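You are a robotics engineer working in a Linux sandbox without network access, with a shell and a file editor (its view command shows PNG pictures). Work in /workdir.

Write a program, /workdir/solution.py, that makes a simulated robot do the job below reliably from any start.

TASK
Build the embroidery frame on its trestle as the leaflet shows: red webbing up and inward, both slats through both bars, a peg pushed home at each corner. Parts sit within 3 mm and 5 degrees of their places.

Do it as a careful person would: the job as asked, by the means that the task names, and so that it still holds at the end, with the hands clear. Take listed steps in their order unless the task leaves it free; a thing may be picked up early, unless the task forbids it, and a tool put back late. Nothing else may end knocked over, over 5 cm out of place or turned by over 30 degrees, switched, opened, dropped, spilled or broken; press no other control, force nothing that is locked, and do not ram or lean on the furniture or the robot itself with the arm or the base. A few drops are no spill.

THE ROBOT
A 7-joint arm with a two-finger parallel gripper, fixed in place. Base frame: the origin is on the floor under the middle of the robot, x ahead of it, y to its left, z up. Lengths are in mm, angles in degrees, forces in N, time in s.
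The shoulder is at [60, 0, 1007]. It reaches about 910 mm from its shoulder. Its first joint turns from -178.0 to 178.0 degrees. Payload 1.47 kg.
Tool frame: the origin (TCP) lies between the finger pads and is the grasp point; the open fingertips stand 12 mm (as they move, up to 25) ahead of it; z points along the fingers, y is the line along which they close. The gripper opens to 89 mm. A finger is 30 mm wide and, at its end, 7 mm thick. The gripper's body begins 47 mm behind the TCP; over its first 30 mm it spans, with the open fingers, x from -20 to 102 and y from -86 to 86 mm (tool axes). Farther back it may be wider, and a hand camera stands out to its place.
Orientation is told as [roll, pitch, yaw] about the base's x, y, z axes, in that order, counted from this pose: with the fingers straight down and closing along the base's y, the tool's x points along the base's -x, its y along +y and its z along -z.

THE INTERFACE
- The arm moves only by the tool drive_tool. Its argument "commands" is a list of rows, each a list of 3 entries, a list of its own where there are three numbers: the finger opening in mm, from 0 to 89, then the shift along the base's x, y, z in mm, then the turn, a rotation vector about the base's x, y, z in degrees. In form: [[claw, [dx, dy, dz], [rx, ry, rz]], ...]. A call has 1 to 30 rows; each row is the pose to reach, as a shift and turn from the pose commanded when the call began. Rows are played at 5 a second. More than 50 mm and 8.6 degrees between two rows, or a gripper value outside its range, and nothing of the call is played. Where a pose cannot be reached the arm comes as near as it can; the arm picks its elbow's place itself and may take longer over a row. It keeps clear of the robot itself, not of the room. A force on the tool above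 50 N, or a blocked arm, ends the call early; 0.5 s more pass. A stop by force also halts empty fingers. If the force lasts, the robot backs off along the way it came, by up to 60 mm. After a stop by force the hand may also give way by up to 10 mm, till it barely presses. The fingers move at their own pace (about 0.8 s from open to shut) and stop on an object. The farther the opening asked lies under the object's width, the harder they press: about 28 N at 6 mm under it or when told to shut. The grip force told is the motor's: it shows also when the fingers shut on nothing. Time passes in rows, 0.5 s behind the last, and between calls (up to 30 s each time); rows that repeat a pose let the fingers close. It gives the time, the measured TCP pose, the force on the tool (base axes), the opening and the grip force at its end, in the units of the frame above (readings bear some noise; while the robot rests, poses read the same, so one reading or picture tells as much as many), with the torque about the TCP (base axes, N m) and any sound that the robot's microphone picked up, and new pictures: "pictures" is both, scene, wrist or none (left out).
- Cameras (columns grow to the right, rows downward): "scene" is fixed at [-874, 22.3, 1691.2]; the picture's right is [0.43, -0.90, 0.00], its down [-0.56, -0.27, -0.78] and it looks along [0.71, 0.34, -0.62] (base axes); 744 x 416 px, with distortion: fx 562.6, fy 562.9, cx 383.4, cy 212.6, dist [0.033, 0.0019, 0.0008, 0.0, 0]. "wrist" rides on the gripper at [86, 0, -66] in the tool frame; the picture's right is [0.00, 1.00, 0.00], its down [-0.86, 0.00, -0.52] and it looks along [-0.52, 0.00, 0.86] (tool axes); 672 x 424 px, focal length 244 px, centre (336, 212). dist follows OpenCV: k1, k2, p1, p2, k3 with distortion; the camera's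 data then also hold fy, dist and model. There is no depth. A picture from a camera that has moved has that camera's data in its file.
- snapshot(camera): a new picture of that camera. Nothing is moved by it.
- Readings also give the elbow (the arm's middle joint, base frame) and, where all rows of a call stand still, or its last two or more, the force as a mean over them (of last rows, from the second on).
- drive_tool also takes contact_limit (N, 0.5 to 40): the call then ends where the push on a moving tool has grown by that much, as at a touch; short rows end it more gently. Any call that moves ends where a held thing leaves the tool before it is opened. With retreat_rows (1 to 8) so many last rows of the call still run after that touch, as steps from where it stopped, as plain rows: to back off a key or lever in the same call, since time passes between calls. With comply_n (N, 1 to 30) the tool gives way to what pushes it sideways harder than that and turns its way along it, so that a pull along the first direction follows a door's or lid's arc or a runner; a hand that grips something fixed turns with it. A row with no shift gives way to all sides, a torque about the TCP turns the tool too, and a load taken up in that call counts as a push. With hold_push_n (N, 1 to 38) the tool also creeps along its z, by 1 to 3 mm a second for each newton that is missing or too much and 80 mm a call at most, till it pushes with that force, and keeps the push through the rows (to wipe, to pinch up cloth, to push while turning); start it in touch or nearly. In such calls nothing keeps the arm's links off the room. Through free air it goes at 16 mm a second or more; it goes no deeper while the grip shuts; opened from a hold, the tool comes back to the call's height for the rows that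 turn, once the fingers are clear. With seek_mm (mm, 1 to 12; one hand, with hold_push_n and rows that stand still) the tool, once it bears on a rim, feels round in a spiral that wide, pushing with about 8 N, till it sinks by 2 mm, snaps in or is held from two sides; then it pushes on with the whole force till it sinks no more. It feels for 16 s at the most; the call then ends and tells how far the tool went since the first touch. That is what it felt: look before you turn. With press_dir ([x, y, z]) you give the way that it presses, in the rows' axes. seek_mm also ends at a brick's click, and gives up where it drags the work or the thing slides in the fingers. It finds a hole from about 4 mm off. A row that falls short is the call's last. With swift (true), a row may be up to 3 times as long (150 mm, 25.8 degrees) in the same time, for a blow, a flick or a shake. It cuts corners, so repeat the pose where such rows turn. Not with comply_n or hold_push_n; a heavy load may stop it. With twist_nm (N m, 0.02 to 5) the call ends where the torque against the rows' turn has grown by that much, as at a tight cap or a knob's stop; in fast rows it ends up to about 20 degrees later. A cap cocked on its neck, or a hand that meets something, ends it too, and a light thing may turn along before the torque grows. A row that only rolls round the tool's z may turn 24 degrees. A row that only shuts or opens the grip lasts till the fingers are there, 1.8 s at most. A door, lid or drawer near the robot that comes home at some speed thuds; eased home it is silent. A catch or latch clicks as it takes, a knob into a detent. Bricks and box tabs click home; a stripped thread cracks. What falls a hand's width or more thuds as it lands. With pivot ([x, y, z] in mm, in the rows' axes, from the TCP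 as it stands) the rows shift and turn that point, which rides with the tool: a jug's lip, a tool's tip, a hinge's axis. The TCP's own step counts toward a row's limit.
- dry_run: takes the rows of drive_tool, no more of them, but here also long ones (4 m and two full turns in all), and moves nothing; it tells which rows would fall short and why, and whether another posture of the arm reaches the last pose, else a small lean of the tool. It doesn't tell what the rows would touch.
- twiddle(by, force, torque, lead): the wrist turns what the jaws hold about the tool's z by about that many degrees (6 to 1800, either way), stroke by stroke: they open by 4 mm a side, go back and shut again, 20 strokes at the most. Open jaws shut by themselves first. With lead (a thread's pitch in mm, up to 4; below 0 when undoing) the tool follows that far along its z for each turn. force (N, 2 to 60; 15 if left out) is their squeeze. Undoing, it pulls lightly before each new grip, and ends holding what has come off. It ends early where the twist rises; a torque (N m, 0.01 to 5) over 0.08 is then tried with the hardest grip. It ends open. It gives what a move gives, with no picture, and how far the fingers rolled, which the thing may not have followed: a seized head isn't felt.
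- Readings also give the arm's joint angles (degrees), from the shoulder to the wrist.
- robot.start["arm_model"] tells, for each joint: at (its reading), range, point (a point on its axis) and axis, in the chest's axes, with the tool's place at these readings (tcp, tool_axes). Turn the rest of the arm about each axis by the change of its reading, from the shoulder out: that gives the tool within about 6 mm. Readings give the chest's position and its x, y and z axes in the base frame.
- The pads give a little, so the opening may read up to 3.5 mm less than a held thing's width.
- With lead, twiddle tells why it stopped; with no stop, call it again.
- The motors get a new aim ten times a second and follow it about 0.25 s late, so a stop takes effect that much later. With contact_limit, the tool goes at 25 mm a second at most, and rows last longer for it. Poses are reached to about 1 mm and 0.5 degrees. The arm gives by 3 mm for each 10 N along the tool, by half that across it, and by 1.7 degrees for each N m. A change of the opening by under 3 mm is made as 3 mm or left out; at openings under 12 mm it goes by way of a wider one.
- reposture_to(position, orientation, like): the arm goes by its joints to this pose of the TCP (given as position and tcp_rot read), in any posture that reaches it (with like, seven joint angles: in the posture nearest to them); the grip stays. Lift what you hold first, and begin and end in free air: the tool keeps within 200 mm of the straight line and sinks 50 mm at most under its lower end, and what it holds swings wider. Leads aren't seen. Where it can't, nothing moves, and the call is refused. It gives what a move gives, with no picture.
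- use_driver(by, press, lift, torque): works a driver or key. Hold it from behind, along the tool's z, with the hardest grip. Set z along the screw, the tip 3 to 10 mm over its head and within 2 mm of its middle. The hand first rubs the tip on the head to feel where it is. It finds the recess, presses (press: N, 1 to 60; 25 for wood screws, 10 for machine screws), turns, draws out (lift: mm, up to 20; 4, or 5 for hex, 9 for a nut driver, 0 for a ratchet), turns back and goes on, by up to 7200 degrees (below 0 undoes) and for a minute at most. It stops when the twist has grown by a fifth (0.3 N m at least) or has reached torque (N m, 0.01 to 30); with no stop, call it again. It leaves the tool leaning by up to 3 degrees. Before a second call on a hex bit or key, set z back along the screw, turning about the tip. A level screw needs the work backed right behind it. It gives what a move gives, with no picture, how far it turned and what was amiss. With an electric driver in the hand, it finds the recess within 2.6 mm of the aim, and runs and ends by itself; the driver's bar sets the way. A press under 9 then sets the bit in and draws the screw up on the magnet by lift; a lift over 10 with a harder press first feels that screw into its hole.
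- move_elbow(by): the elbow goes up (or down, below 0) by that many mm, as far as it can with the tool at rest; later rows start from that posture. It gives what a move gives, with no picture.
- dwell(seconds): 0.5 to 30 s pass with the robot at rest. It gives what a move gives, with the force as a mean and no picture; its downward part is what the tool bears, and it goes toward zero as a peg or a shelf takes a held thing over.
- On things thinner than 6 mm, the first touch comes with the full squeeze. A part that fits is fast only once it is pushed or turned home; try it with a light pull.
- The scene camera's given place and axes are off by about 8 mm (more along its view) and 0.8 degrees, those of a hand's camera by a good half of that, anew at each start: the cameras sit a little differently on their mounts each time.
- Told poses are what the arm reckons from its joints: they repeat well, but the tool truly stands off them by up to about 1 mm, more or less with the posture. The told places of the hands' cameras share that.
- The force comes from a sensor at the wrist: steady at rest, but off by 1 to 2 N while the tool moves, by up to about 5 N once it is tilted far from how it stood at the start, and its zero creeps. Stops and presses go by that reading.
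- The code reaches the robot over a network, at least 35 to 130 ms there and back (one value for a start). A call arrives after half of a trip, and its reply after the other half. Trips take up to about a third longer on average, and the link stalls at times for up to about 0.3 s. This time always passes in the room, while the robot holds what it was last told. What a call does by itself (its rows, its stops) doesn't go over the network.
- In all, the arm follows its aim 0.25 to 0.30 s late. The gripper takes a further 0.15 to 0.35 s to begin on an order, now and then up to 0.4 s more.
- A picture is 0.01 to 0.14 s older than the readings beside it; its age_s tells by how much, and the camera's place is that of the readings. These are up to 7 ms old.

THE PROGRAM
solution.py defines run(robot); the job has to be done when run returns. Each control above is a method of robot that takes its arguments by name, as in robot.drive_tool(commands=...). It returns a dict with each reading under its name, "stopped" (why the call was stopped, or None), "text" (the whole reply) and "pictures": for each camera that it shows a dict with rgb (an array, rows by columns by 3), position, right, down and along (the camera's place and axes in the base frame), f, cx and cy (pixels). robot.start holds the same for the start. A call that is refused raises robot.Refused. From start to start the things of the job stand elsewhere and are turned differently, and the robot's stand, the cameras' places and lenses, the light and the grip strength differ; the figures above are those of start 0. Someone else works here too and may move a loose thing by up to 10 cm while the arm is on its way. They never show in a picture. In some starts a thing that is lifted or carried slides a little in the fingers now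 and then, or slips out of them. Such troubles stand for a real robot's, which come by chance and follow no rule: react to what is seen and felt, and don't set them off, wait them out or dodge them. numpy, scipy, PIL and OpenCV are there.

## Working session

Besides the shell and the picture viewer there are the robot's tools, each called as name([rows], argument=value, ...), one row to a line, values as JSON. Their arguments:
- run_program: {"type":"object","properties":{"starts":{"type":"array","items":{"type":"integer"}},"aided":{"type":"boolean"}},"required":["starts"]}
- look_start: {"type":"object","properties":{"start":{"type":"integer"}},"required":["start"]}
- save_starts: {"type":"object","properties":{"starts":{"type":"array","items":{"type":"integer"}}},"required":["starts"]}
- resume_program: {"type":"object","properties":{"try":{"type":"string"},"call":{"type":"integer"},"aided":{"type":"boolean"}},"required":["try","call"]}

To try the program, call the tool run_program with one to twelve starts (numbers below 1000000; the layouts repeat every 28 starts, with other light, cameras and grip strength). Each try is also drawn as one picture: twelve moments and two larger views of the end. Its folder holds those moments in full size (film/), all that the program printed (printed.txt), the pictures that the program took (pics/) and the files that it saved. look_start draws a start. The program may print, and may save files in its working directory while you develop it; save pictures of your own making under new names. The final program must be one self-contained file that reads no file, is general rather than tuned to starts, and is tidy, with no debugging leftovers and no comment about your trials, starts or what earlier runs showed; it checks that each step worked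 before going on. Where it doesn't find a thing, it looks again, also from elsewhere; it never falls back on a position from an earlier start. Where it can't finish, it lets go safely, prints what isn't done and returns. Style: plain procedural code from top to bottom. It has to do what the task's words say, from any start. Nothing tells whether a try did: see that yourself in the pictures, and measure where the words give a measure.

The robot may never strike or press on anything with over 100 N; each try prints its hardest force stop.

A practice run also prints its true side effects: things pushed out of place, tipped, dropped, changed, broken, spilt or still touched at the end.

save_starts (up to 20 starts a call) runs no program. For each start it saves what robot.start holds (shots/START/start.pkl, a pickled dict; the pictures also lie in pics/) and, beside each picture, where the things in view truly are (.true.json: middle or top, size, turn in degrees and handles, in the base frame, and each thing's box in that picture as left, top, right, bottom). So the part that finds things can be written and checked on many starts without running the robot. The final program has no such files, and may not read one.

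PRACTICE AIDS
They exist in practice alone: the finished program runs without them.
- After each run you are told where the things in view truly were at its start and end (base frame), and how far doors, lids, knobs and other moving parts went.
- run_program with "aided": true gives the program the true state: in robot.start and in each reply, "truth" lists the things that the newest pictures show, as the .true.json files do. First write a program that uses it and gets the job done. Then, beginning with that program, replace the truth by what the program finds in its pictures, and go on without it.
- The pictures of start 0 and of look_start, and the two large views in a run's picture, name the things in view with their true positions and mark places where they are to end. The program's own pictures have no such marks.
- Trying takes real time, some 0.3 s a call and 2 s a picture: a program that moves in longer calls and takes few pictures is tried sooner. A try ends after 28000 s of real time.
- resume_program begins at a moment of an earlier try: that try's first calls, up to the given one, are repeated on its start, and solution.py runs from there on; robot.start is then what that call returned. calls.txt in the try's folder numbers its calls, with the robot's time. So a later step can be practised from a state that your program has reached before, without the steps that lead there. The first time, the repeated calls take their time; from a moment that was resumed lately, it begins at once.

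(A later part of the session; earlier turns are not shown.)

```bash
cd /workdir; ls; ls tmp | head -50; wc -l src/*; cat tmp/resume.txt; cat tmp/drops.json; cat mk.sh
```

```text
__pycache__
lib0.py
mk.sh
pics
runs
shots
solution.py
src
src_014
start0
tmp
a.png
ba.py
cal0.pkl
dev.py
drops.json
lay.py
layouts.pkl
lg.sh
m1.png
m2.png
mont.py
multi.py
p1.py
p2.py
plan.py
q.py
refit.py
rep.py
resume.txt
rs.sh
scan.py
show.py
sol_keep.py
t1.py
t10.py
t2.py
t3.py
t4.py
t5.py
t6.py
t7.py
t8.py
t9.py
z.py
  154 src/a_geom.py
  260 src/b_see.py
  234 src/c_arm.py
  250 src/d_find.py
  122 src/e_hold.py
   86 src/f_bars.py
  159 src/g_slats.py
  230 src/h_pegs.py
   87 src/y_run.py
  102 src/z_debug.py
 1684 total
019_start34/v096.pkl{}
#!/bin/bash
# mk.sh [final]: builds solution.py
cd /workdir
if [ "$1" = final ]; then cat src/[a-y]_*.py > solution.py; else cat src/[a-z]_*.py > solution.py; fi
python3 -m py_compile solution.py && wc -l solution.py
```

```bash
cd /workdir; cat src/a_geom* src/b_see*
```

```text
"""Builds the embroidery frame on its trestle: two bars, two slats, four pegs.

Parts are found by fitting their outlines in the hand camera's pictures. Poses
are 4x4 matrices; lengths are in mm and angles in degrees.
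"""
import itertools

import cv2
import numpy as np
from scipy.spatial import ConvexHull
from scipy.spatial.transform import Rotation

S = {}  # what is known about the robot and the room during a run


# ---------------------------------------------------------------- poses

def shift(x=0.0, y=0.0, z=0.0):
    T = np.eye(4)
    T[:3, 3] = x, y, z
    return T


def turn(x=0.0, y=0.0, z=0.0):
    T = np.eye(4)
    T[:3, :3] = Rotation.from_rotvec([x, y, z], degrees=True).as_matrix()
    return T


def inv(T):
    return np.linalg.inv(T)


def apply(T, points):
    return np.asarray(points, float) @ T[:3, :3].T + T[:3, 3]


def rotvec(R):
    return Rotation.from_matrix(R[:3, :3]).as_rotvec(degrees=True)


def heading(v):
    return np.degrees(np.arctan2(v[1], v[0]))


def apart(A, B):
    """Distance and angle between two poses."""
    return np.linalg.norm(A[:3, 3] - B[:3, 3]), np.linalg.norm(rotvec(inv(A) @ B))


DOWN = turn(y=180)  # the tool with its fingers straight down


# ---------------------------------------------------------------- shapes

def box(xs, ys, zs):
    return np.array(list(itertools.product(xs, ys, zs)), float)


def rings(profile, x=0.0, y=0.0):
    """Circles about a line along z, one for each (radius, height)."""
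    a = np.linspace(0, 2 * np.pi, 24, endpoint=False)
    return np.array([[x + r * np.cos(t), y + r * np.sin(t), z] for r, z in profile for t in a])


# A shape is a list of convex pieces: (corners, colour key, facing). The key
# weighs red, green and blue so that the piece reads higher than what is around
# it. A mark on a surface has the direction it faces; a solid piece has None.
WOOD, DARK, BRIGHT, HOLE, RED, TEAL = np.array(
    [[1, 0, -1], [.3, -.3, -.7], [0, .3, .5], [-1, 0, 1], [1, -1.3, .3], [-2.4, 1.2, .75]], np.float32)
UP = np.array([0, 0, 1.0])
SIDES = (-1, 1)

BAR_X, SLAT_Y = 110.0, 100.0  # the corners, from the trestle's middle
SEAT, BAR_HALF = 34.0, 14.0  # the pockets' floor over the table; half a bar's thickness
LEVEL = SEAT + BAR_HALF  # the bars' and slats' middle over the table
PEG_HEAD, PEG_SHAFT = 16.0, 34.0

BAR_NAMES = {-1: "left bar", 1: "right bar"}
SLAT_NAMES = {-1: "near slat", 1: "far slat"}
PEG_NAMES = {(-1, -1): "near left peg", (1, -1): "near right peg", (-1, 1): "far left peg", (1, 1): "far right peg"}

TRESTLE = (
    [(box((-134.6, 134.6), (128 * j, 158 * j), (0, SEAT)), DARK, None) for j in SIDES]
    + [(box((87.5 * i, 132.6 * i), (128 * j, 158.3 * j), (SEAT, 44)), DARK, None)
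       for i in SIDES for j in SIDES]
    + [(box((48 * i, 72 * i), (-130, 130), (0, 12)), DARK, None) for i in SIDES]
    + [(rings([(4.5, 13.3)], 60 * i, 70 * j), BRIGHT, UP) for i in SIDES for j in SIDES])
BAR = (
    [(box((-14, 14), (-150, 150), (-14, 14)), WOOD, None),
     (box((-4, 23), (-80, 80), (14, 15)), RED, None)]
    + [(rings([(3.4, 14 * k)], 0, SLAT_Y * j), HOLE, UP * k) for j in SIDES for k in SIDES]
    + [(box([14 * i], SLAT_Y * j + np.array([-12.5, 12.5]), (-4, 4)), HOLE, np.array([i, 0, 0]))
       for i in SIDES for j in SIDES])
SLAT = (
    [(np.vstack([box((-144, 144), (-12, 12), (-3.5, 3.5)),
                 box((-150, 150), (-9, 9), (-1.5, 1.5))]), WOOD, None)]
    + [(rings([(3.4, 3.5)], x * i), HOLE, UP) for x in (50, 80, 110) for i in SIDES])
BLOCK = [(box((-25, 25), (-90, 90), (-15, 15)), DARK, None)]
TABLE = [(box((-1500, 1500), (-1500, 1500), (-100, 0)), None, None)]
LEAFLET = [(box((-210, 210), (0, 12), (0, 300)), None, None)]
# A peg's origin is the middle of its head; z runs from its point to its head.
PEG = [(rings([(4, 8), (7.3, 4.5), (7.3, -8)]), TEAL, None),
       (rings([(2.9, -8), (2.9, -37), (1, -42)]), TEAL, None)]
SHAPES = {"bar": BAR, "slat": SLAT, "peg": PEG, "block": BLOCK}


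def upright(T):
    return T[2, 2] > 0.8


def showing(kind, T):
    """The pieces that show of a part with pose T: a standing peg has its shaft in a hole."""
    return PEG[:1] if kind == "peg" and upright(T) else SHAPES[kind]


def finger_tip(gap):
    """How far the fingertips stand ahead of the TCP at this opening."""
    return np.interp(gap, [0, 15, 30, 45, 60, 75, 89], [24.3, 24.6, 24.3, 23, 20.6, 17, 12])


def fingers(gap):
    """Both fingers as a shape in the tool frame."""
    tip, half = finger_tip(gap), gap / 2
    return [(box((-x, x), (half * j, (half + thick) * j), (tip - back, tip - front)), None, None)
            for x, thick, front, back in [(15, 7.5, 0, 12), (15, 10, 12, 24), (15, 14, 24, 45), (20, 42, 45, 95)]
            for j in SIDES]


PALM = [(box((-20, 38), (-32, 32), (-70, -46)), None, None)]  # as far as it shows in the hand's pictures
# The rest of the hand in the tool frame: camera, palm, body and wrist.
HAND = [(box(*ranges), None, None) for ranges in [
    ((60, 102), (-62, 62), (-90, -47)), ((-20, 70), (-35, 35), (-90, -47)),
    ((-40, 40), (-60, 60), (-150, -77)), ((-46, 46), (-46, 46), (-295, -150))]]


def blocks(things):
    """The boxes round all pieces of things, a list of (pose, shape).

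    Each box is a matrix that maps the cube from -1 to 1 onto it.
    """
    return np.array([T @ shift(*(corners.min(0) + corners.max(0)) / 2) @ np.diag([*np.ptp(corners, axis=0) / 2, 1])
                     for T, shape in things for corners, _, facing in shape if facing is None])


def clearance(first, second):
    """The least gap between two sets of boxes; below zero where they overlap."""
    a, b = np.broadcast_arrays(first[:, None, :3].swapaxes(2, 3), second[None, :, :3].swapaxes(2, 3))
    sides = np.concatenate([a[:, :, :3], b[:, :, :3]], 2)
    crossed = np.cross(a[:, :, :3, None], b[:, :, None, :3]).reshape(*a.shape[:2], 9, 3)
    axes = np.concatenate([sides, crossed + 1e-6], 2)
    axes /= np.linalg.norm(axes, axis=3, keepdims=True)
    between = abs(axes @ (a - b)[:, :, 3, :, None])[..., 0]
    return (between - abs(axes @ sides.swapaxes(2, 3)).sum(3)).max(2).min()


# ---------------------------------------------------------------- pictures

def make_view(picture, tool=None, gap=0.0):
    """A picture with its colours scaled so that the table reads grey."""
    rgb = picture["rgb"].astype(np.float32)
    pixels = cv2.resize(rgb, None, fx=0.125, fy=0.125, interpolation=cv2.INTER_AREA).reshape(-1, 3)
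    grey = pixels[(np.ptp(pixels, axis=1) < 0.2 * pixels.mean(1))
                  & (pixels.mean(1) > 0.5 * np.percentile(pixels.mean(1), 70))]
    told = shift(*picture["position"])
    told[:3, :3] = Rotation.from_matrix(
        np.array([picture["right"], picture["down"], picture["along"]]).T).as_matrix()
    return {"rgb": rgb / np.median(grey if len(grey) else pixels, axis=0), "told": told,
            "f": picture["f"], "centre": np.array([picture["cx"], picture["cy"]]) - 0.5,
            "tool": tool, "gap": gap}


def camera(view):
    return view["told"] if view["tool"] is None else view["told"] @ S["mount"]


def project(view, T, points):
    """Where points given in the frame T show in the picture."""
    c = apply(inv(camera(view)) @ T, points)
    return c[..., :2] / np.maximum(c[..., 2:], 1.0) * view["f"] + view["centre"]


def on_plane(view, pixels, z):
    """The points at height z that these pixels show."""
    C = camera(view)
    rays = np.c_[(pixels - view["centre"]) / view["f"], np.ones(len(pixels))] @ C[:3, :3].T
    return C[:3, 3] + rays * ((z - C[2, 3]) / np.minimum(rays[:, 2:], -1e-3))


def sample(image, pixels, outside=0.0):
    pixels = pixels.astype(np.float32)
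    return cv2.remap(image, pixels[..., 0], pixels[..., 1], cv2.INTER_LINEAR,
                     borderMode=cv2.BORDER_CONSTANT, borderValue=outside)


def paint(mask, view, T, corners):
    """Marks in the mask where a convex piece shows."""
    c = apply(inv(camera(view)) @ T, corners)
    front, back = c[c[:, 2] > 10][:, None], c[c[:, 2] <= 10]
    cuts = back + (front - back) * (10 - back[:, 2:]) / (front - back)[..., 2:]
    c = np.vstack([front[:, 0], cuts.reshape(-1, 3)])
    if len(c):
        pixels = np.round(c[:, :2] / c[:, 2:] * view["f"] + view["centre"])
        cv2.fillConvexPoly(mask, cv2.convexHull(pixels.astype(np.int32)), 1)


def hidden(view, covers=()):
    """The pixels hidden by the hand and by covers, a list of (pose, shape)."""
    mask = np.zeros(view["rgb"].shape[:2], np.uint8)
    own = [] if view["tool"] is None else [(view["tool"], fingers(view["gap"]) + PALM)]
    for T, shape in own + list(covers):
        for corners, _, _ in shape:
            paint(mask, view, T, corners)
    mask[[0, -1]] = mask[:, [0, -1]] = 1
    return cv2.dilate(mask, np.ones((5, 5), np.uint8))


def colours(view):
    """Masks of the pixels that have each material's colour."""
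    if "colours" not in view:
        r, g, b = cv2.split(cv2.GaussianBlur(view["rgb"], (0, 0), 0.8) + 0.02)
        red = r > 2.2 * g
        wood = (r > 1.22 * b) & (r > 1.04 * g) & (r - b > 0.07) & ~red
        view["colours"] = {
            "red": red & (r > 0.3), "pale": wood & (g > 0.65), "dark": wood & (g < 0.75),
            "part": red & (r > 0.3) | wood & (g > 0.5),
            "teal": (g > 1.3 * r) & (b > 1.2 * r) & (b > 0.8 * g) & (b < 1.35 * g) & (g - r > 0.05),
            "paper": (r > 1.03 * b) & (b > 0.85) & ~wood}
    return view["colours"]


# ---------------------------------------------------------------- finding things

def confirmed(view, colour, T, points):
    """For each of the points in the frame T: 1 if it shows in this colour, -1 if not, 0 if the hand hides it."""
    if "hand" not in view:
        view["hand"] = hidden(view)
    votes = (2 * colours(view)[colour].astype(np.float32) - 1) * (view["hand"] == 0)
    return sample(votes, project(view, T, points).reshape(-1, points.shape[-2], 2)).reshape(points.shape[:-1])


def search(view, frame, reach, layers, angles, count=1, cell=3.0, covers=()):
    """The best flat placements of a pattern within reach (x, y) of a frame.

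    Each layer is (colour, height, rectangles); a rectangle is (x range, y range,
    weight). Gives (score, pose) pairs, best first; a perfect match scores 1.
    """
    span = max(np.hypot(np.abs(xs).max(), np.abs(ys).max()) for _, _, rs in layers for xs, ys, _ in rs)
    k = int(span / cell) + 1
    nx, ny = int(reach[0] / cell), int(reach[1] / cell)
    x, y = np.meshgrid(np.arange(-nx - k, nx + k + 1) * cell, np.arange(-ny - k, ny + k + 1) * cell)
    seen = 1 - hidden(view, covers).astype(np.float32)
    maps = []
    for colour, z, _ in layers:
        pixels = project(view, frame, np.dstack([x, y, np.full_like(x, z)]))
        maps.append(sample((colours(view)[colour] - 0.3).astype(np.float32) * seen, pixels) + 0.3)
    u, v = np.meshgrid(np.arange(-k, k + 1) * cell, np.arange(-k, k + 1) * cell)
    best = np.full((2 * ny + 1, 2 * nx + 1), -1.0)
    best_angle = np.zeros_like(best)
    for angle in angles:
        c, s = np.cos(np.radians(angle)), np.sin(np.radians(angle))
        score = full = 0.0
        for image, (_, _, rectangles) in zip(maps, layers):
            kernel = np.zeros(u.shape, np.float32)
            for xs, ys, weight in rectangles:
                inside = np.minimum(np.ptp(xs) / 2 - abs(c * u + s * v - np.mean(xs)),
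                                    np.ptp(ys) / 2 - abs(c * v - s * u - np.mean(ys)))
                kernel += weight * np.clip(inside / cell + 0.5, 0, 1)
            score = score + cv2.matchTemplate(image, kernel, cv2.TM_CCORR)
            full += kernel[kernel > 0].sum()
        best_angle[score / full > best] = angle
        best = np.maximum(best, score / full)
    found = []
    x, y = x[k:-k, k:-k], y[k:-k, k:-k]
    xs, ys, _ = layers[0][2][0]
    for _ in range(count):
        i = np.unravel_index(best.argmax(), best.shape)
        T = shift(x[i], y[i]) @ turn(z=best_angle[i])
        found.append((best[i], frame @ T))
        local = apply(inv(T), np.dstack([x, y, 0 * x]))
        best[(abs(local[..., 0]) < 0.7 * np.ptp(xs)) & (abs(local[..., 1]) < 0.7 * np.ptp(ys))] = -1
    return found


def rim(corners, eye):
    """Evenly spread points on a convex piece's outline as seen from eye, and its direction at each."""
    hull = ConvexHull(corners)
    lit = hull.equations @ [*eye, 1] > 0
    face, k = np.nonzero(lit[:, None] & ~lit[hull.neighbors])
    if not len(face):
        return np.zeros((2, 0, 3))
    starts = corners[hull.simplices[face, (k + 1) % 3]]
    sides = corners[hull.simplices[face, (k + 2) % 3]] - starts
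    lengths = np.linalg.norm(sides, axis=1)
    ends = np.cumsum(lengths)
    count = int(np.clip(ends[-1] / 2.5, 24, 260))
    at = (np.arange(count) + 0.5) * ends[-1] / count
    i = np.searchsorted(ends, at)
    directions = sides[i] / lengths[i, None]
    return starts[i] + directions * (lengths[i] - ends[i] + at)[:, None], directions


def behind(points, eye, corners):
    """Which of the points a convex piece hides from the eye."""
    faces = ConvexHull(corners).equations
    start, end = faces @ [*eye, 1] + 0.3, points @ faces[:, :3].T + faces[:, 3] + 0.3
    crossing = start / (start - end + 1e-9)
    return np.where(end < start, crossing, 0).max(1) < np.where(end > start, crossing, 1).min(1).clip(None, 1)


def outline(view, T, shape, mask):
    """Points on a shape's visible outline, with their pixels, outward normals, keys, sizes and pieces."""
    to_camera = inv(camera(view)) @ T
    eye = inv(to_camera)[:3, 3]
    rows = [np.zeros((0, 12))]
    for piece, (corners, key, facing) in enumerate(shape):
        ray = eye - corners.mean(0)
        if facing is not None and ray @ facing < 0.3 * np.linalg.norm(ray):
            continue
        points, directions = rim(corners if facing is None else np.vstack([corners, corners - 0.01 * facing]), eye)
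        ahead = apply(to_camera, points)[:, 2] > 30
        if not ahead.any():
            continue
        points, directions = points[ahead], directions[ahead]
        pixels = project(view, T, points)
        along = project(view, T, points + 0.1 * directions) - pixels
        normals = along[:, ::-1] * [1, -1] / (np.linalg.norm(along, axis=1, keepdims=True) + 1e-9)
        inward = project(view, T, points + 0.01 * (corners.mean(0) - points)) - pixels
        normals *= -np.sign((normals * inward).sum(1))[:, None]
        blocked, keep = mask.copy(), np.ones(len(points), bool)
        for other, other_key, other_facing in shape:
            if other is not corners and facing is None and other_facing is None:
                if key is RED:
                    keep &= ~behind(points, eye, other)
                else:
                    paint(blocked, view, T, other)
        keep &= sample(blocked, (pixels + normals)[None], 1)[0] == 0
        size = 99 if facing is None else np.ptp(pixels, axis=0).min() / 2
        rows.append(np.c_[points, pixels, normals, np.tile([*key, size, piece], (len(points), 1))][keep])
    rows = np.vstack(rows)
    return rows[:, :3], rows[:, 3:5], rows[:, 5:7], rows[:, 7:10], rows[:, 10], rows[:, 11]


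def edges(view, pixels, normals, keys, reach):
    """How far along each normal the picture's edge lies, and how strong it is."""
    steps = np.arange(-reach - 1.5, reach + 1.6, 0.5)
    line = pixels[:, None] + normals[:, None] * steps[:, None]
    across = (normals[:, ::-1] * [1, -1])[:, None]
    rgb = sum(sample(view["rgb"], line + across * t) for t in (-1, 0, 1)) / 3
    profile = (rgb * keys[:, None]).sum(2) / (0.25 + 0.75 * rgb.mean((1, 2)))[:, None]
    slope = profile[:, :-4] + profile[:, 1:-3] - profile[:, 3:-1] - profile[:, 4:]
    steps = steps[2:-2]
    peak = (slope[:, 1:-1] >= slope[:, :-2]) & (slope[:, 1:-1] > slope[:, 2:])
    i = (slope[:, 1:-1] * peak * np.exp(-(steps[1:-1] / reach) ** 2)).argmax(1)
    n = np.arange(len(i))
    a, b, c = slope[n, i], slope[n, i + 1], slope[n, i + 2]
    return steps[i + 1] + 0.25 * (c - a) / np.maximum(2 * b - a - c, 1e-6), b * peak[n, i] / 2


def fit(views, shape, T, leeway, reach=6, covers=(), calibrate=False):
    """Moves a shape from the pose T until its outline lies on the pictures' edges.

    leeway tells how far it may plausibly be off, in its own frame: three shifts
    and three turns. With calibrate, the camera's mount is fitted as well. Gives
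    the pose and the share of the visible outline that was matched, with small
    pieces counting as much as large ones.
    """
    prior = np.r_[leeway, [10, 10, 10, 1, 1, 1] if calibrate else [1e-4] * 6, 0.3] ** -2.0
    moved, share = np.zeros(13), 0.0
    masks = [hidden(view, covers) for view in views]
    for width in [w for w in (16, 16, 10, 10, 6, 6, 4, 4, 3, 2, 2, 2) if w <= reach]:
        J, offset, strength, piece = [np.zeros((0, 13))], [], [], []
        for view, mask in zip(views, masks):
            points, pixels, normals, keys, size, pieces = outline(view, T, shape, mask)
            use = size > 0.6 * width
            if not use.any():
                continue
            points, pixels, normals = points[use], pixels[use], normals[use]
            d, s = edges(view, pixels, normals, keys[use], width)
            to_camera = inv(camera(view)) @ T
            c = apply(to_camera, points)
            g = np.c_[normals, -(normals * c[:, :2]).sum(1) / c[:, 2]] * view["f"] / c[:, 2:]
            h = g @ to_camera[:3, :3]
            J.append(np.c_[h, np.radians(np.cross(points, h)), -g, -np.radians(np.cross(c, g)), d * 0 + 1])
            offset += list(d - moved[12])
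            strength += list(s)
            piece += list(pieces[use])
        J, offset, strength, piece = np.vstack(J), np.array(offset), np.array(strength), np.array(piece, int)
        if len(J) < 12:
            return T, 0.0
        step = np.zeros(13)
        for scale in np.array([1, 0.5, 0.3, 0.2, 0.2]) * width:
            weight = np.clip((strength - 0.04) / 0.15, 0, 1) / (1 + ((offset - J @ step) / scale) ** 2) ** 2
            step = np.linalg.solve(J.T @ (J * weight[:, None]) + np.diag(prior),
                                   J.T @ (weight * offset) - prior * moved)
        moved += step
        T = T @ shift(*step[:3]) @ turn(*step[3:6])
        if calibrate:
            S["mount"] = S["mount"] @ shift(*step[6:9]) @ turn(*step[9:12])
        share = np.average((abs(offset - J @ step) < 1.2) & (strength > 0.05),
                           weights=1 / np.maximum(np.bincount(piece)[piece], 24))
    return T, share


def best_fit(views, shape, poses, leeway, enough=0.85, **options):
    """The fit from the first of these poses, unless it is poor and another does clearly better."""
    best = fit(views, shape, poses[0], leeway, **options)
    needed = best[1] + 0.08
    for T in poses[1:]:
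        if best[1] < enough:
            result = fit(views, shape, T, leeway, **options)
            if result[1] > needed:
                best, needed = result, result[1]
    return best
```

```bash
cd /workdir; cat src/c_arm* src/d_find*
```

```text
# ---------------------------------------------------------------- the arm

class Mishap(Exception):
    """Something went otherwise than planned, so the step has to begin anew."""


# The robot's own column and mast, which the hand and its load keep off.
MAST = np.array([-105.0, 150.0])
BODY = [(box((-25, 145), (-85, 85), (0, 1100)), None, None),
        (box(MAST[0] + [-35, 35], MAST[1] + [-35, 35], (0, 2000)), None, None)]


def note(reply):
    """Keeps the readings of a reply."""
    T = shift(*reply["position"])
    T[:3, :3] = Rotation.from_euler("xyz", reply["tcp_rot"], degrees=True).as_matrix()
    S.update(tool=T @ DOWN, gap=reply["finger_gap"], joints=np.array(reply["joint angles"], float),
             force=np.array(reply["ft_force"], float))
    if S["held"] and (S["gap"] < S["held"]["width"] - 3 or "left the tool" in str(reply["stopped"])):
        kind, S["held"] = S["held"]["kind"], None
        raise Mishap("the %s has slipped out of the fingers" % kind)
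    return reply


def chain(angles):
    """The tool's pose and each joint's point and axis, for rows of joint angles."""
    arm = S["arm"]
    T = np.tile(np.eye(4), (len(angles), 1, 1))
    points, axes = [], []
    for i, (point, axis) in enumerate(zip(arm["point"], arm["axis"])):
        points.append(T[:, :3, :3] @ point + T[:, :3, 3])
        axes.append(T[:, :3, :3] @ axis)
        step = np.tile(np.eye(4), (len(angles), 1, 1))
        step[:, :3, :3] = Rotation.from_rotvec(np.outer(angles[:, i] - arm["at"][i], axis), degrees=True).as_matrix()
        step[:, :3, 3] = point - step[:, :3, :3] @ point
        T = T @ step
    return T @ arm["tool"], np.stack(points, 1), np.stack(axes, 1)


def postures(T):
    """The postures in which the tool has pose T, as (strain, joint angles), easiest first."""
    arm = S["arm"]
    wrist = apply(T, [0, 0, -247]) - arm["point"][0]
    if np.linalg.norm(wrist) > 722:
        return []
    q = np.array([[heading(wrist) - 0.6 * swivel, 30, swivel, 90, roll, 60, spin]
                  for swivel in (-35, 0, 30, 60) for roll in (-110, 0, 110) for spin in (-120, 0, 120)])
    freedom = np.array([1, 1, 0.3, 1, 1, 1, 1])[:, None]
    low, high = arm["range"].T
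    for _ in range(30):
        pose, points, axes = chain(q)
        askew = Rotation.from_matrix(T[:3, :3] @ pose[:, :3, :3].swapaxes(1, 2)).as_rotvec()
        error = np.c_[T[:3, 3] - pose[:, :3, 3], 200 * askew]
        J = np.concatenate([np.cross(axes, pose[:, None, :3, 3] - points), 200 * axes], 2)
        K = J * freedom
        step = (freedom * K @ np.linalg.solve(K.swapaxes(1, 2) @ K + 60 * np.eye(6), error[..., None]))[..., 0]
        q = q + np.degrees(step) / np.maximum(1, abs(step).max(1, keepdims=True) / 0.5)
        q = np.clip((q + 180) % 360 - 180, np.where(low < -170, -180, low), np.where(low < -170, 180, high))
    links = points[:, [1, 3, 4], :2]
    along = np.linspace(links[:, :-1], links[:, 1:], 8)
    mast = np.linalg.norm(along - MAST, axis=3).min((0, 2))
    room = np.minimum(q - low, high - q).min(1)
    agility = np.linalg.svd(J, compute_uv=False)[:, -1]
    strain = ((np.maximum(0, 25 - room) / 10) ** 2 + (np.maximum(0, 125 - mast) / 20) ** 2
              + (np.maximum(0, 70 - agility) / 20) ** 2 + (q[:, 2] / 60) ** 2 + (q[:, 4] / 150) ** 2)
    usable = ((np.linalg.norm(error, axis=1) < 1) & (room > 4) & (q[:, 3] > 31) & (mast > 70) & (agility > 15)
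              & (points[:, 4, 2] > S["frame"][2, 3] + 135))
    found = []
    for i in np.argsort(strain):
        if usable[i] and all(abs(q[i] - other).max() > 8 for _, other in found):
            found.append((strain[i], q[i]))
    return found


def obstacles(but=None):
    """Boxes round everything known in the room, but for the part with this pose."""
    loose = [(T, SHAPES[kind]) for kind, poses in S["loose"].items() for T in poses]
    return blocks([(T, shape) for T, shape in S["fixed"] + list(S["built"].values()) + loose
                   if but is None or apart(T, but)[0] > 1])


def above_table(room):
    """These boxes without the table, for when the fingertips may touch it."""
    return room[room[:, 2, 3] > S["frame"][2, 3]]


def hand(gap):
    """Boxes round the hand in the tool frame."""
    return blocks([(np.eye(4), HAND + fingers(gap))])


def hand_clearance(poses, room):
    """How far the hand and its load stay from the room with the tool at each of these poses."""
    own = hand(S["gap"])
    if S["held"]:
        own = np.vstack([own, blocks([(S["held"]["pose"], S["held"]["shape"])])])
    return np.array([clearance(T @ own, room) for T in poses])


def path_clearance(angles):
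    """How far the forearm, the hand and its load stay from the room in each posture."""
    room, (poses, points, _) = obstacles(), chain(angles)
    forearms = [np.array([shift(*point) @ np.diag([50, 50, 50, 1]) for point in np.linspace(p[3], p[4], 4)[2:]])
                for p in points]
    return np.minimum(hand_clearance(poses, room), [clearance(forearm, room[len(BODY):]) for forearm in forearms])


def wide_enough(gaps):
    """Whether a way with these gaps is safe: it is nowhere much tighter than at its ends."""
    return gaps[-1] > 5 and gaps.min() > min(35, gaps[0] - 4, gaps[-1] - 4)


def reposture(T, like):
    turned = Rotation.from_matrix((T @ inv(DOWN))[:3, :3]).as_euler("xyz", degrees=True)
    reply = note(S["robot"].reposture_to(position=T[:3, 3].tolist(), orientation=turned.tolist(), like=like.tolist()))
    if reply["stopped"]:
        raise Mishap("the arm was stopped on its way: %s" % reply["stopped"])


def lifted(q, height):
    """Postures near the rows of q that have the tool at this height at least."""
    for _ in range(6):
        pose, points, axes = chain(q)
        slope = np.cross(axes, pose[:, None, :3, 3] - points)[..., 2]
        q = q + np.degrees(slope * (np.maximum(0, height - pose[:, 2, 3]) / (slope ** 2).sum(1))[:, None])
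    return np.clip(q, *(S["arm"]["range"] + [5, -5]).T)


def go_by_joints(T):
    """Takes the tool to pose T by its joints, if there is a way that is clear of the room."""
    goals = sorted(postures(T), key=lambda goal: goal[0] + abs(goal[1] - S["joints"]).max() / 150)
    level = (S["tool"][2, 3] + T[2, 3]) / 2
    for legs, raised in ((1, 0), (2, 30), (2, 100), (3, 60), (4, 120), (4, 220)):
        for _, goal in goals[:5]:
            stops = np.linspace(S["joints"], goal, legs + 1)
            stops[1:-1] = lifted(stops, level + raised)[1:-1]
            way = np.linspace(stops[:-1], stops[1:], 4 + 16 // legs, axis=1).reshape(-1, 7)
            if wide_enough(path_clearance(way)):
                try:
                    for stop in stops[1:-1]:
                        reposture(chain(stop[None])[0][0], stop)
                    reposture(T, goal)
                    return True
                except S["robot"].Refused:
                    continue
    return False


def go_straight(T):
    """Takes the tool to pose T in a straight line, if that is clear of the room."""
    start = S["tool"]
    way, swing = T[:3, 3] - start[:3, 3], rotvec(inv(start) @ T)
    poses = [shift(*way * t) @ start @ turn(*swing * t) for t in np.linspace(0, 1, 20)]
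    return (np.linalg.norm(swing) < 70 and any(strain < 4 for strain, _ in postures(T))
            and wide_enough(hand_clearance(poses, obstacles())) and move(T, limit=10, step=5))


def try_travel(T):
    """Takes the tool to pose T, if need be by way of a roomier place. Tells whether it got there."""
    if go_by_joints(T) or go_straight(T):
        return True
    x, y, z = S["tool"][:3, 3] - S["arm"]["point"][0]
    outward = np.clip(480 / np.hypot(x, y), 0.8, 1.4) - 1
    go_straight(shift(x * outward, y * outward, 40 - z) @ S["tool"])
    return go_by_joints(T) or go_straight(T)


def travel(T):
    if not try_travel(T):
        raise Mishap("the arm finds no clear way")


def move(T, limit=None, step=30.0):
    """Moves the tool straight to T; with a limit, till it meets that force. Tells whether it arrived."""
    way, swing = T[:3, 3] - S["tool"][:3, 3], rotvec(T @ inv(S["tool"]))
    count = int(min(30, 1 + max(np.linalg.norm(way) / step, np.linalg.norm(swing) / 7)))
    rows = [[S["claw"], (way * t).tolist(), (swing * t).tolist()] for t in np.arange(1, count + 1) / count]
    reply = note(S["robot"].drive_tool(commands=rows, **({"contact_limit": limit} if limit else {})))
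    if reply["stopped"] and not limit:
        raise Mishap("the arm was stopped: %s" % reply["stopped"])
    return not reply["stopped"] and apart(T, S["tool"])[0] < 3


def rise(height):
    move(shift(z=height) @ S["tool"])


def withdraw(gap):
    """Opens the fingers, draws them back and lifts the hand over everything on the table."""
    set_claw(min(89, gap))
    if S["tool"][2, 2] > -0.9:
        move(S["tool"] @ shift(z=-30), step=10)
    rise(max(0, S["frame"][2, 3] + 150 - S["tool"][2, 3]))


def set_claw(gap):
    """Opens or shuts the fingers; whatever they held is let go."""
    S.update(claw=float(gap), held=None)
    note(S["robot"].drive_tool(commands=[[S["claw"], [0, 0, 0], [0, 0, 0]]]))


def look():
    """A picture from the hand's camera, taken once the arm has come to rest."""
    reply = note(S["robot"].drive_tool(commands=[[S["claw"], [0, 0, 0], [0, 0, 0]]], pictures="wrist"))
    return make_view(reply["pictures"]["wrist"], S["tool"], S["gap"])


def easiest(plans):
    """The best plan that the arm can carry out.

    Each plan is (fault, tool poses, details); the poses' strain adds to its fault.
    """
    best, choice, strains = np.inf, None, {}
    for fault, poses, details in sorted(plans, key=lambda plan: plan[0]):
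        for T in poses:
            if fault < best:
                key = T.round(1).tobytes()
                if key not in strains:
                    strains[key] = min([strain for strain, _ in postures(T)], default=np.inf)
                fault += strains[key]
        if fault < best:
            best, choice = fault, details
    return best, choice


def learn_arm(start):
    model, chest = start["arm_model"], np.array(start["chest position"])
    tool = shift(*chest + model["tcp"])
    tool[:3, :3] = Rotation.from_matrix(np.array(model["tool_axes"]).T).as_matrix()
    S["arm"] = {"at": np.array(model["at"]), "range": np.array(model["range"]), "tool": tool,
                "point": chest + model["point"],
                "axis": np.array(model["axis"]) / np.linalg.norm(model["axis"], axis=1, keepdims=True)}


# ---------------------------------------------------------------- looking round

TRESTLE_PATTERN = [
    ("dark", 25, [((-132, 132), (128 * j, 158 * j), 1) for j in SIDES]
     + [((-132, 132), (165 * j, 185 * j), -0.5) for j in SIDES]),
    ("dark", 8, [((48 * i, 72 * i), (-128, 128), 1) for i in SIDES] + [((-40, 40), (-110, 110), -0.5)])]
# For each kind of part: its pattern, the angles to try, and the heights at which its middle may lie.
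PATTERNS = {
    "bar": ([("pale", 28, [((-14, 14), (-150, 150), 1), ((-3, 14), (-80, 80), -1)]
              + [((-14, 14), (155 * j, 175 * j), -1) for j in SIDES]),
             ("red", 29, [((-3, 23), (-80, 80), 1)])], np.arange(0, 360, 3), [14]),
    "slat": ([("pale", 15, [((-150, 150), (-12, 12), 1)]
               + [((-150, 150), (17 * j, 29 * j), -0.7) for j in SIDES])], np.arange(0, 180, 3), [15.5, 3.5]),
    "block": ([("dark", 25, [((-25, 25), (-90, 90), 1)]
                + [((42 * i, 55 * i), (-90, 90), -1) for i in SIDES])], np.arange(0, 180, 5), [15])}
ANY_PART_PATTERN = [("part", 20, [((-150, 150), (-11, 11), 1)]
                     + [((-150, 150), (24 * j, 36 * j), -0.3) for j in SIDES]
                     + [((165 * i, 190 * i), (-11, 11), -1) for i in SIDES])]
# Places of the camera over the trestle's frame from which all of the table is seen.
LOOKOUTS = [(30, -90, 480), (330, -60, 380), (-250, -60, 400), (440, 20, 300), (0, -170, 280), (0, 70, 330),
            (250, 80, 300)]


def tool_pose(point, yaw, tilt=0.0):
    """The tool at a point, with its camera toward the heading yaw and raised by tilt."""
    return shift(*point) @ turn(z=yaw - 180) @ turn(y=tilt) @ DOWN


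def bearing(point):
    return heading(point[:3] - S["arm"]["point"][0])


def look_from(eye, yaw=None):
    """Takes a picture downward from this point, or from as near to it as the arm gets."""
    yaw = bearing(eye) if yaw is None else yaw
    room, own, plans = obstacles(), hand(S["gap"]), []
    for tilt, aside, (out, left) in itertools.product(
            (31, 20, 8), (0, -30, 30, -60, 60), ((0, 0), (-60, 0), (60, 0), (-130, 0), (0, -90), (60, -170))):
        T = tool_pose(eye + apply(turn(z=bearing(eye)), [out, left, 0]), yaw + aside, tilt) @ shift(*-S["lens"])
        free = clearance(T @ own, room)
        fault = (31 - tilt) / 10 + abs(aside) / 40 + np.hypot(out, left) / 12 + max(0, 60 - free) / 10
        plans += [(fault, [T], T)] if free > 20 else []
    for _ in range(5):
        T = easiest(plans)[1]
        if T is None:
            break
        if try_travel(T):
            return look()
        plans = [plan for plan in plans if apart(plan[2], T)[0] > 55]
    raise Mishap("the camera can't get to its viewpoint")


def find_leaflet(view):
    """The leaflet, standing on its lower edge and leaning back."""
    paper = cv2.morphologyEx(colours(view)["paper"].astype(np.uint8), cv2.MORPH_OPEN, np.ones((3, 3)))
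    paper = cv2.morphologyEx(paper, cv2.MORPH_CLOSE, np.ones((7, 7)))
    v, u = np.indices(paper.shape).reshape(2, -1)
    place = apply(inv(S["frame"]), on_plane(view, np.c_[u, v], S["frame"][2, 3])).reshape(*paper.shape, 3)
    paper[(place[..., 1] < 100) | (abs(place[..., 0]) > 550)] = 0
    patches = cv2.findContours(paper, cv2.RETR_EXTERNAL, cv2.CHAIN_APPROX_SIMPLE)[0]
    for patch in sorted(patches, key=cv2.contourArea)[-1:]:
        u, v = cv2.approxPolyDP(cv2.convexHull(patch), 8, True)[:, 0].T
        corners = place[v, u]
        for a, b in sorted(zip(corners, np.roll(corners, 1, 0)), key=lambda edge: edge[0][1] + edge[1][1]):
            if 360 < np.linalg.norm(a - b) < 460 and abs(a - b)[0] > abs(a - b)[1]:
                return S["frame"] @ shift(*(a + b) / 2) @ turn(z=(heading(a - b) + 90) % 180 - 90) @ turn(x=-26)
    return None


def find_trestle():
    """Finds the trestle and the leaflet, and learns how the camera sits on the hand."""
    shoulder = S["arm"]["point"][0]
    table = shoulder[2] - 267  # a first guess: level with the robot's foot
    S["frame"], S["mount"] = shift(z=table), np.eye(4)
    S["fixed"] = [(np.eye(4), BODY), (S["frame"], TABLE)]
    scene = make_view(S["robot"].start["pictures"]["scene"])
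    v, u = np.nonzero(colours(scene)["red"] | colours(scene)["pale"])
    points = on_plane(scene, np.c_[u, v], table + 20)
    points = points[np.linalg.norm(points - shoulder, axis=1) < 900]
    toward = bearing(np.median(points, axis=0) if len(points) else S["tool"][:3, 3])
    for aside in (0, 35, -35, -75, 70):
        ahead = shift(shoulder[0], shoulder[1], table) @ turn(z=np.clip(toward + aside, -60, 110) - 90)
        views = [look_from(apply(ahead, [0, 450, 480]))]
        score, T = search(views[0], ahead @ shift(y=530), (400, 300), TRESTLE_PATTERN,
                          np.arange(-90, 90, 3), cell=5)[0]
        T, share = fit(views, TRESTLE, T, [10, 10, 20, 0.1, 0.1, 3], reach=10)
        if score > 0.6 and share > 0.5:
            break
    else:
        raise Mishap("the trestle is nowhere to be seen")
    S["frame"] = T = T @ turn(z=180 if apply(inv(T), shoulder)[1] > 0 else 0)
    yaw = heading(T[:3, 0])
    views.append(look_from(apply(T, LOOKOUTS[0]), yaw + 90))
    leaflet = find_leaflet(views[-1])
    # A leaflet that isn't made out is given all the room behind the trestle.
    leaflets = [T @ shift(x, 160) @ turn(x=-26) for x in (-100, 60)] if leaflet is None else [leaflet]
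    S["fixed"] = [(np.eye(4), BODY), (T, TABLE), (T, TRESTLE)] + [(pose, LEAFLET) for pose in leaflets]
    set_claw(0)
    for point, side in (((-10, -10, 170), 180), ((10, -10, 150), 0), ((0, 0, 110), 90)):
        travel(S["frame"] @ tool_pose(point, side))
        views.append(look())
        T, share = fit(views, TRESTLE, T, [10, 10, 15, 0.02, 0.02, 3], reach=16, calibrate=True)
        S["frame"] = T
    # A light touch between the rails tells the table's height.
    move(T @ tool_pose((0, 0, finger_tip(0) + 12), 90))
    views.append(look())
    if move(shift(z=-30) @ S["tool"], limit=3, step=1.5):
        raise Mishap("the table isn't where it seems to be")
    T = shift(z=S["tool"][2, 3] - finger_tip(0) - T[2, 3]) @ T
    rise(110)
    T, share = fit(views, TRESTLE, T, [3, 3, 0.02, 0.02, 0.02, 1], reach=10, calibrate=True)
    if share < 0.6:
        raise Mishap("the trestle's place isn't certain")
    S["frame"] = T
    S["fixed"][1:3] = [(T, TABLE), (T, TRESTLE)]
    S["found"] = True


def find_parts(view, kind):
    """The loose bars, slats or blocks that a picture shows lying flat, the right way up."""
    layers, angles, heights = PATTERNS[kind]
    taken = S["fixed"][3:] + list(S["built"].values()) + (S["fixed"][2:3] if kind == "block" else [])
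    found = []
    for score, T in search(view, S["frame"] @ shift(x=60), (560, 280), layers, angles, 3, 4.0, taken):
        if score < 0.55:
            break
        guesses = [T @ shift(z=z) for z in heights]
        T, share = best_fit([view], SHAPES[kind], guesses, [8, 8, 1, 0.3, 0.3, 3], 0.95, reach=6)
        if share > (0.45 if kind == "block" else 0.7):
            found.append(T)
    return found


def webbing_seen(views, T):
    """How well the pictures bear out the webbing of a bar with pose T."""
    spots = box((-2, 4, 10, 16, 21), np.linspace(-72, 72, 10), [14.5])
    return sum(confirmed(view, "red", T, spots)[~behind(spots, (inv(T) @ camera(view))[:3, 3], BAR[0][0])].sum()
               for view in views)


def find_fallen(view, kind):
    """A bar or slat that lies askew, rolled over or on other things; it is looked at from two sides."""
    table = S["frame"][2, 3]
    known = S["fixed"][3:] + list(S["built"].values()) + [
        (T, SHAPES[other]) for other in ("bar", "slat") for T in S["loose"][other]]
    for score, T in search(view, S["frame"] @ shift(x=60), (560, 280), ANY_PART_PATTERN,
                           np.arange(0, 180, 3), 2, 4.0, known):
        if score < 0.4:
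            break
        views = [look_from(apply(T, [0, 110 * side, 310])) for side in SIDES]
        middles = [on_plane(view, project(view, T, [[along, 0, 20]]), table + z)[0]
                   for along in (0, -22, 22) for z in (15, 40, 65)]
        guesses = [shift(*middle) @ turn(z=heading(T[:3, 0])) for middle in middles]
        if kind == "slat":
            guesses = [P @ turn(x=roll) for roll in (0, -40, 40) for P in guesses]
            T, share = best_fit(views, SLAT, guesses, [15, 10, 15, 10, 8, 3], reach=16, covers=known)
        else:
            guesses, leeway = [P @ turn(z=90) for P in guesses], [10, 15, 15, 8, 12, 3]
            T, _ = best_fit(views, BAR[:1], guesses, leeway, reach=16, covers=known)
            T = max((T @ turn(y=roll) @ turn(z=end) for roll in (0, 90, 180, 270) for end in (0, 180)),
                    key=lambda P: webbing_seen(views, P))
            T, share = fit(views, BAR, T, leeway, covers=known)
            share *= webbing_seen(views, T) > 3
        if share > 0.55:
            return [T]
    return []


def peg_leeway(T):
    """How far a resting peg may be off, in its own frame."""
    return [3, 3, 1, 2, 2, 0.01] if upright(T) else [3, 0.4, 3, 1.5, 10, 0.01]


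def peg_poses(heads, pitches):
    """Poses of a peg with its head at one of these points, pointing all ways; a pitch of -90 stands it up."""
    turns = [turn(z=yaw) @ turn(x=90 + pitch) for pitch in pitches for yaw in range(0, 360, 8)]
    return np.concatenate([shift(*head) @ np.array(turns) for head in heads])


def likeliest_peg(views, poses):
    """Of these poses, the one in which the pictures best bear out a peg."""
    spots = np.vstack([np.outer(np.linspace(-38, 4, 15), UP), box((-4, 4), (-4, 4), (-4, 3))])
    spots = np.array([apply(T, spots) for T in poses])
    return poses[sum(confirmed(view, "teal", np.eye(4), spots).sum(1) for view in views).argmax()]


def find_pegs(view):
    """The loose pegs that a picture shows, lying or standing in a hole, the clearest first."""
    placed = [thing for name, thing in S["built"].items() if name in PEG_NAMES.values()]
    teal = colours(view)["teal"] & (hidden(view, S["fixed"][3:] + placed) == 0)
    teal, found = cv2.morphologyEx(teal.astype(np.uint8), cv2.MORPH_CLOSE, np.ones((3, 3))), []
    holes = [apply(T, [0, y, 32]) for T in S["loose"]["block"] for y in (-67.5, -22.5, 22.5, 67.5)]
    for _ in range(12):
        depth = cv2.GaussianBlur(cv2.distanceTransform(teal, cv2.DIST_L2, 5), (0, 0), 1)
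        pixel = np.array(np.unravel_index(depth.argmax(), depth.shape)[::-1])
        head = on_plane(view, pixel[None], S["frame"][2, 3] + 7.5)[0]
        scale = view["f"] / apply(inv(camera(view)), head)[2]
        if depth.max() < max(0.9, 2.5 * scale):
            break
        standing = [hole for hole in holes if np.linalg.norm(project(view, np.eye(4), hole) - pixel) < 9 * scale]
        T = shift(*standing[0]) if standing else likeliest_peg([view], peg_poses([head], [0]))
        x, y, _ = apply(inv(S["frame"]), head)
        if depth.max() < 14 * scale and abs(x) < 650 and -215 < y < 400:
            found.append(fit([view], showing("peg", T), T, peg_leeway(T), reach=4))
        teal[hidden(view, [(T, PEG)]) > 0] = 0
        cv2.circle(teal, pixel.tolist(), int(1.5 * depth.max()) + 2, 0, -1)
    return [T for T, share in sorted(found, key=lambda result: -result[1]) if share > 0.3]


def missing():
    """The parts that are not in their places yet, in the leaflet's order."""
    return [name for names in (BAR_NAMES, SLAT_NAMES, PEG_NAMES) for name in names.values() if name not in S["built"]]


def mark_built(name, place, shape):
    S["built"][name] = (S["frame"] @ place, shape)
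    S["begun"].discard(name)


def add_loose(kind, poses):
    """Notes these parts, unless they are known already."""
    for T in poses:
        long = {"bar": 1, "slat": 0, "peg": 2}[kind]
        if all(np.linalg.norm(np.delete((inv(old) @ T)[:3, 3], long)) > 12 or apart(old, T)[0] > 40
               for old in S["loose"][kind]):
            S["loose"][kind].append(T)


def survey(kind):
    """Looks over the table, from one place after another, till the loose parts of this kind are found."""
    loose = S["loose"]
    loose.update(bar=[], slat=[], peg=[])
    wanted = {other: sum(name.endswith(other) for name in missing()) for other in ("bar", "slat")}
    set_claw(89)
    for eye in LOOKOUTS[kind == "peg":] + LOOKOUTS[:kind == "peg"]:
        view = look_from(apply(S["frame"], eye), heading(S["frame"][:3, 1]))
        loose["block"] = find_parts(view, "block")[:1] or loose["block"]
        add_loose("peg", find_pegs(view))
        for other in wanted:
            if len(loose[other]) < wanted[other]:
                add_loose(other, find_parts(view, other))
        if len(loose[kind]) < wanted.get(kind, 0):
            add_loose(kind, find_fallen(view, kind))
        if len(loose[kind]) >= wanted.get(kind, 1):
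            break
    if not loose[kind]:
        raise Mishap("no loose %s is to be seen" % kind)
    return loose[kind]
```

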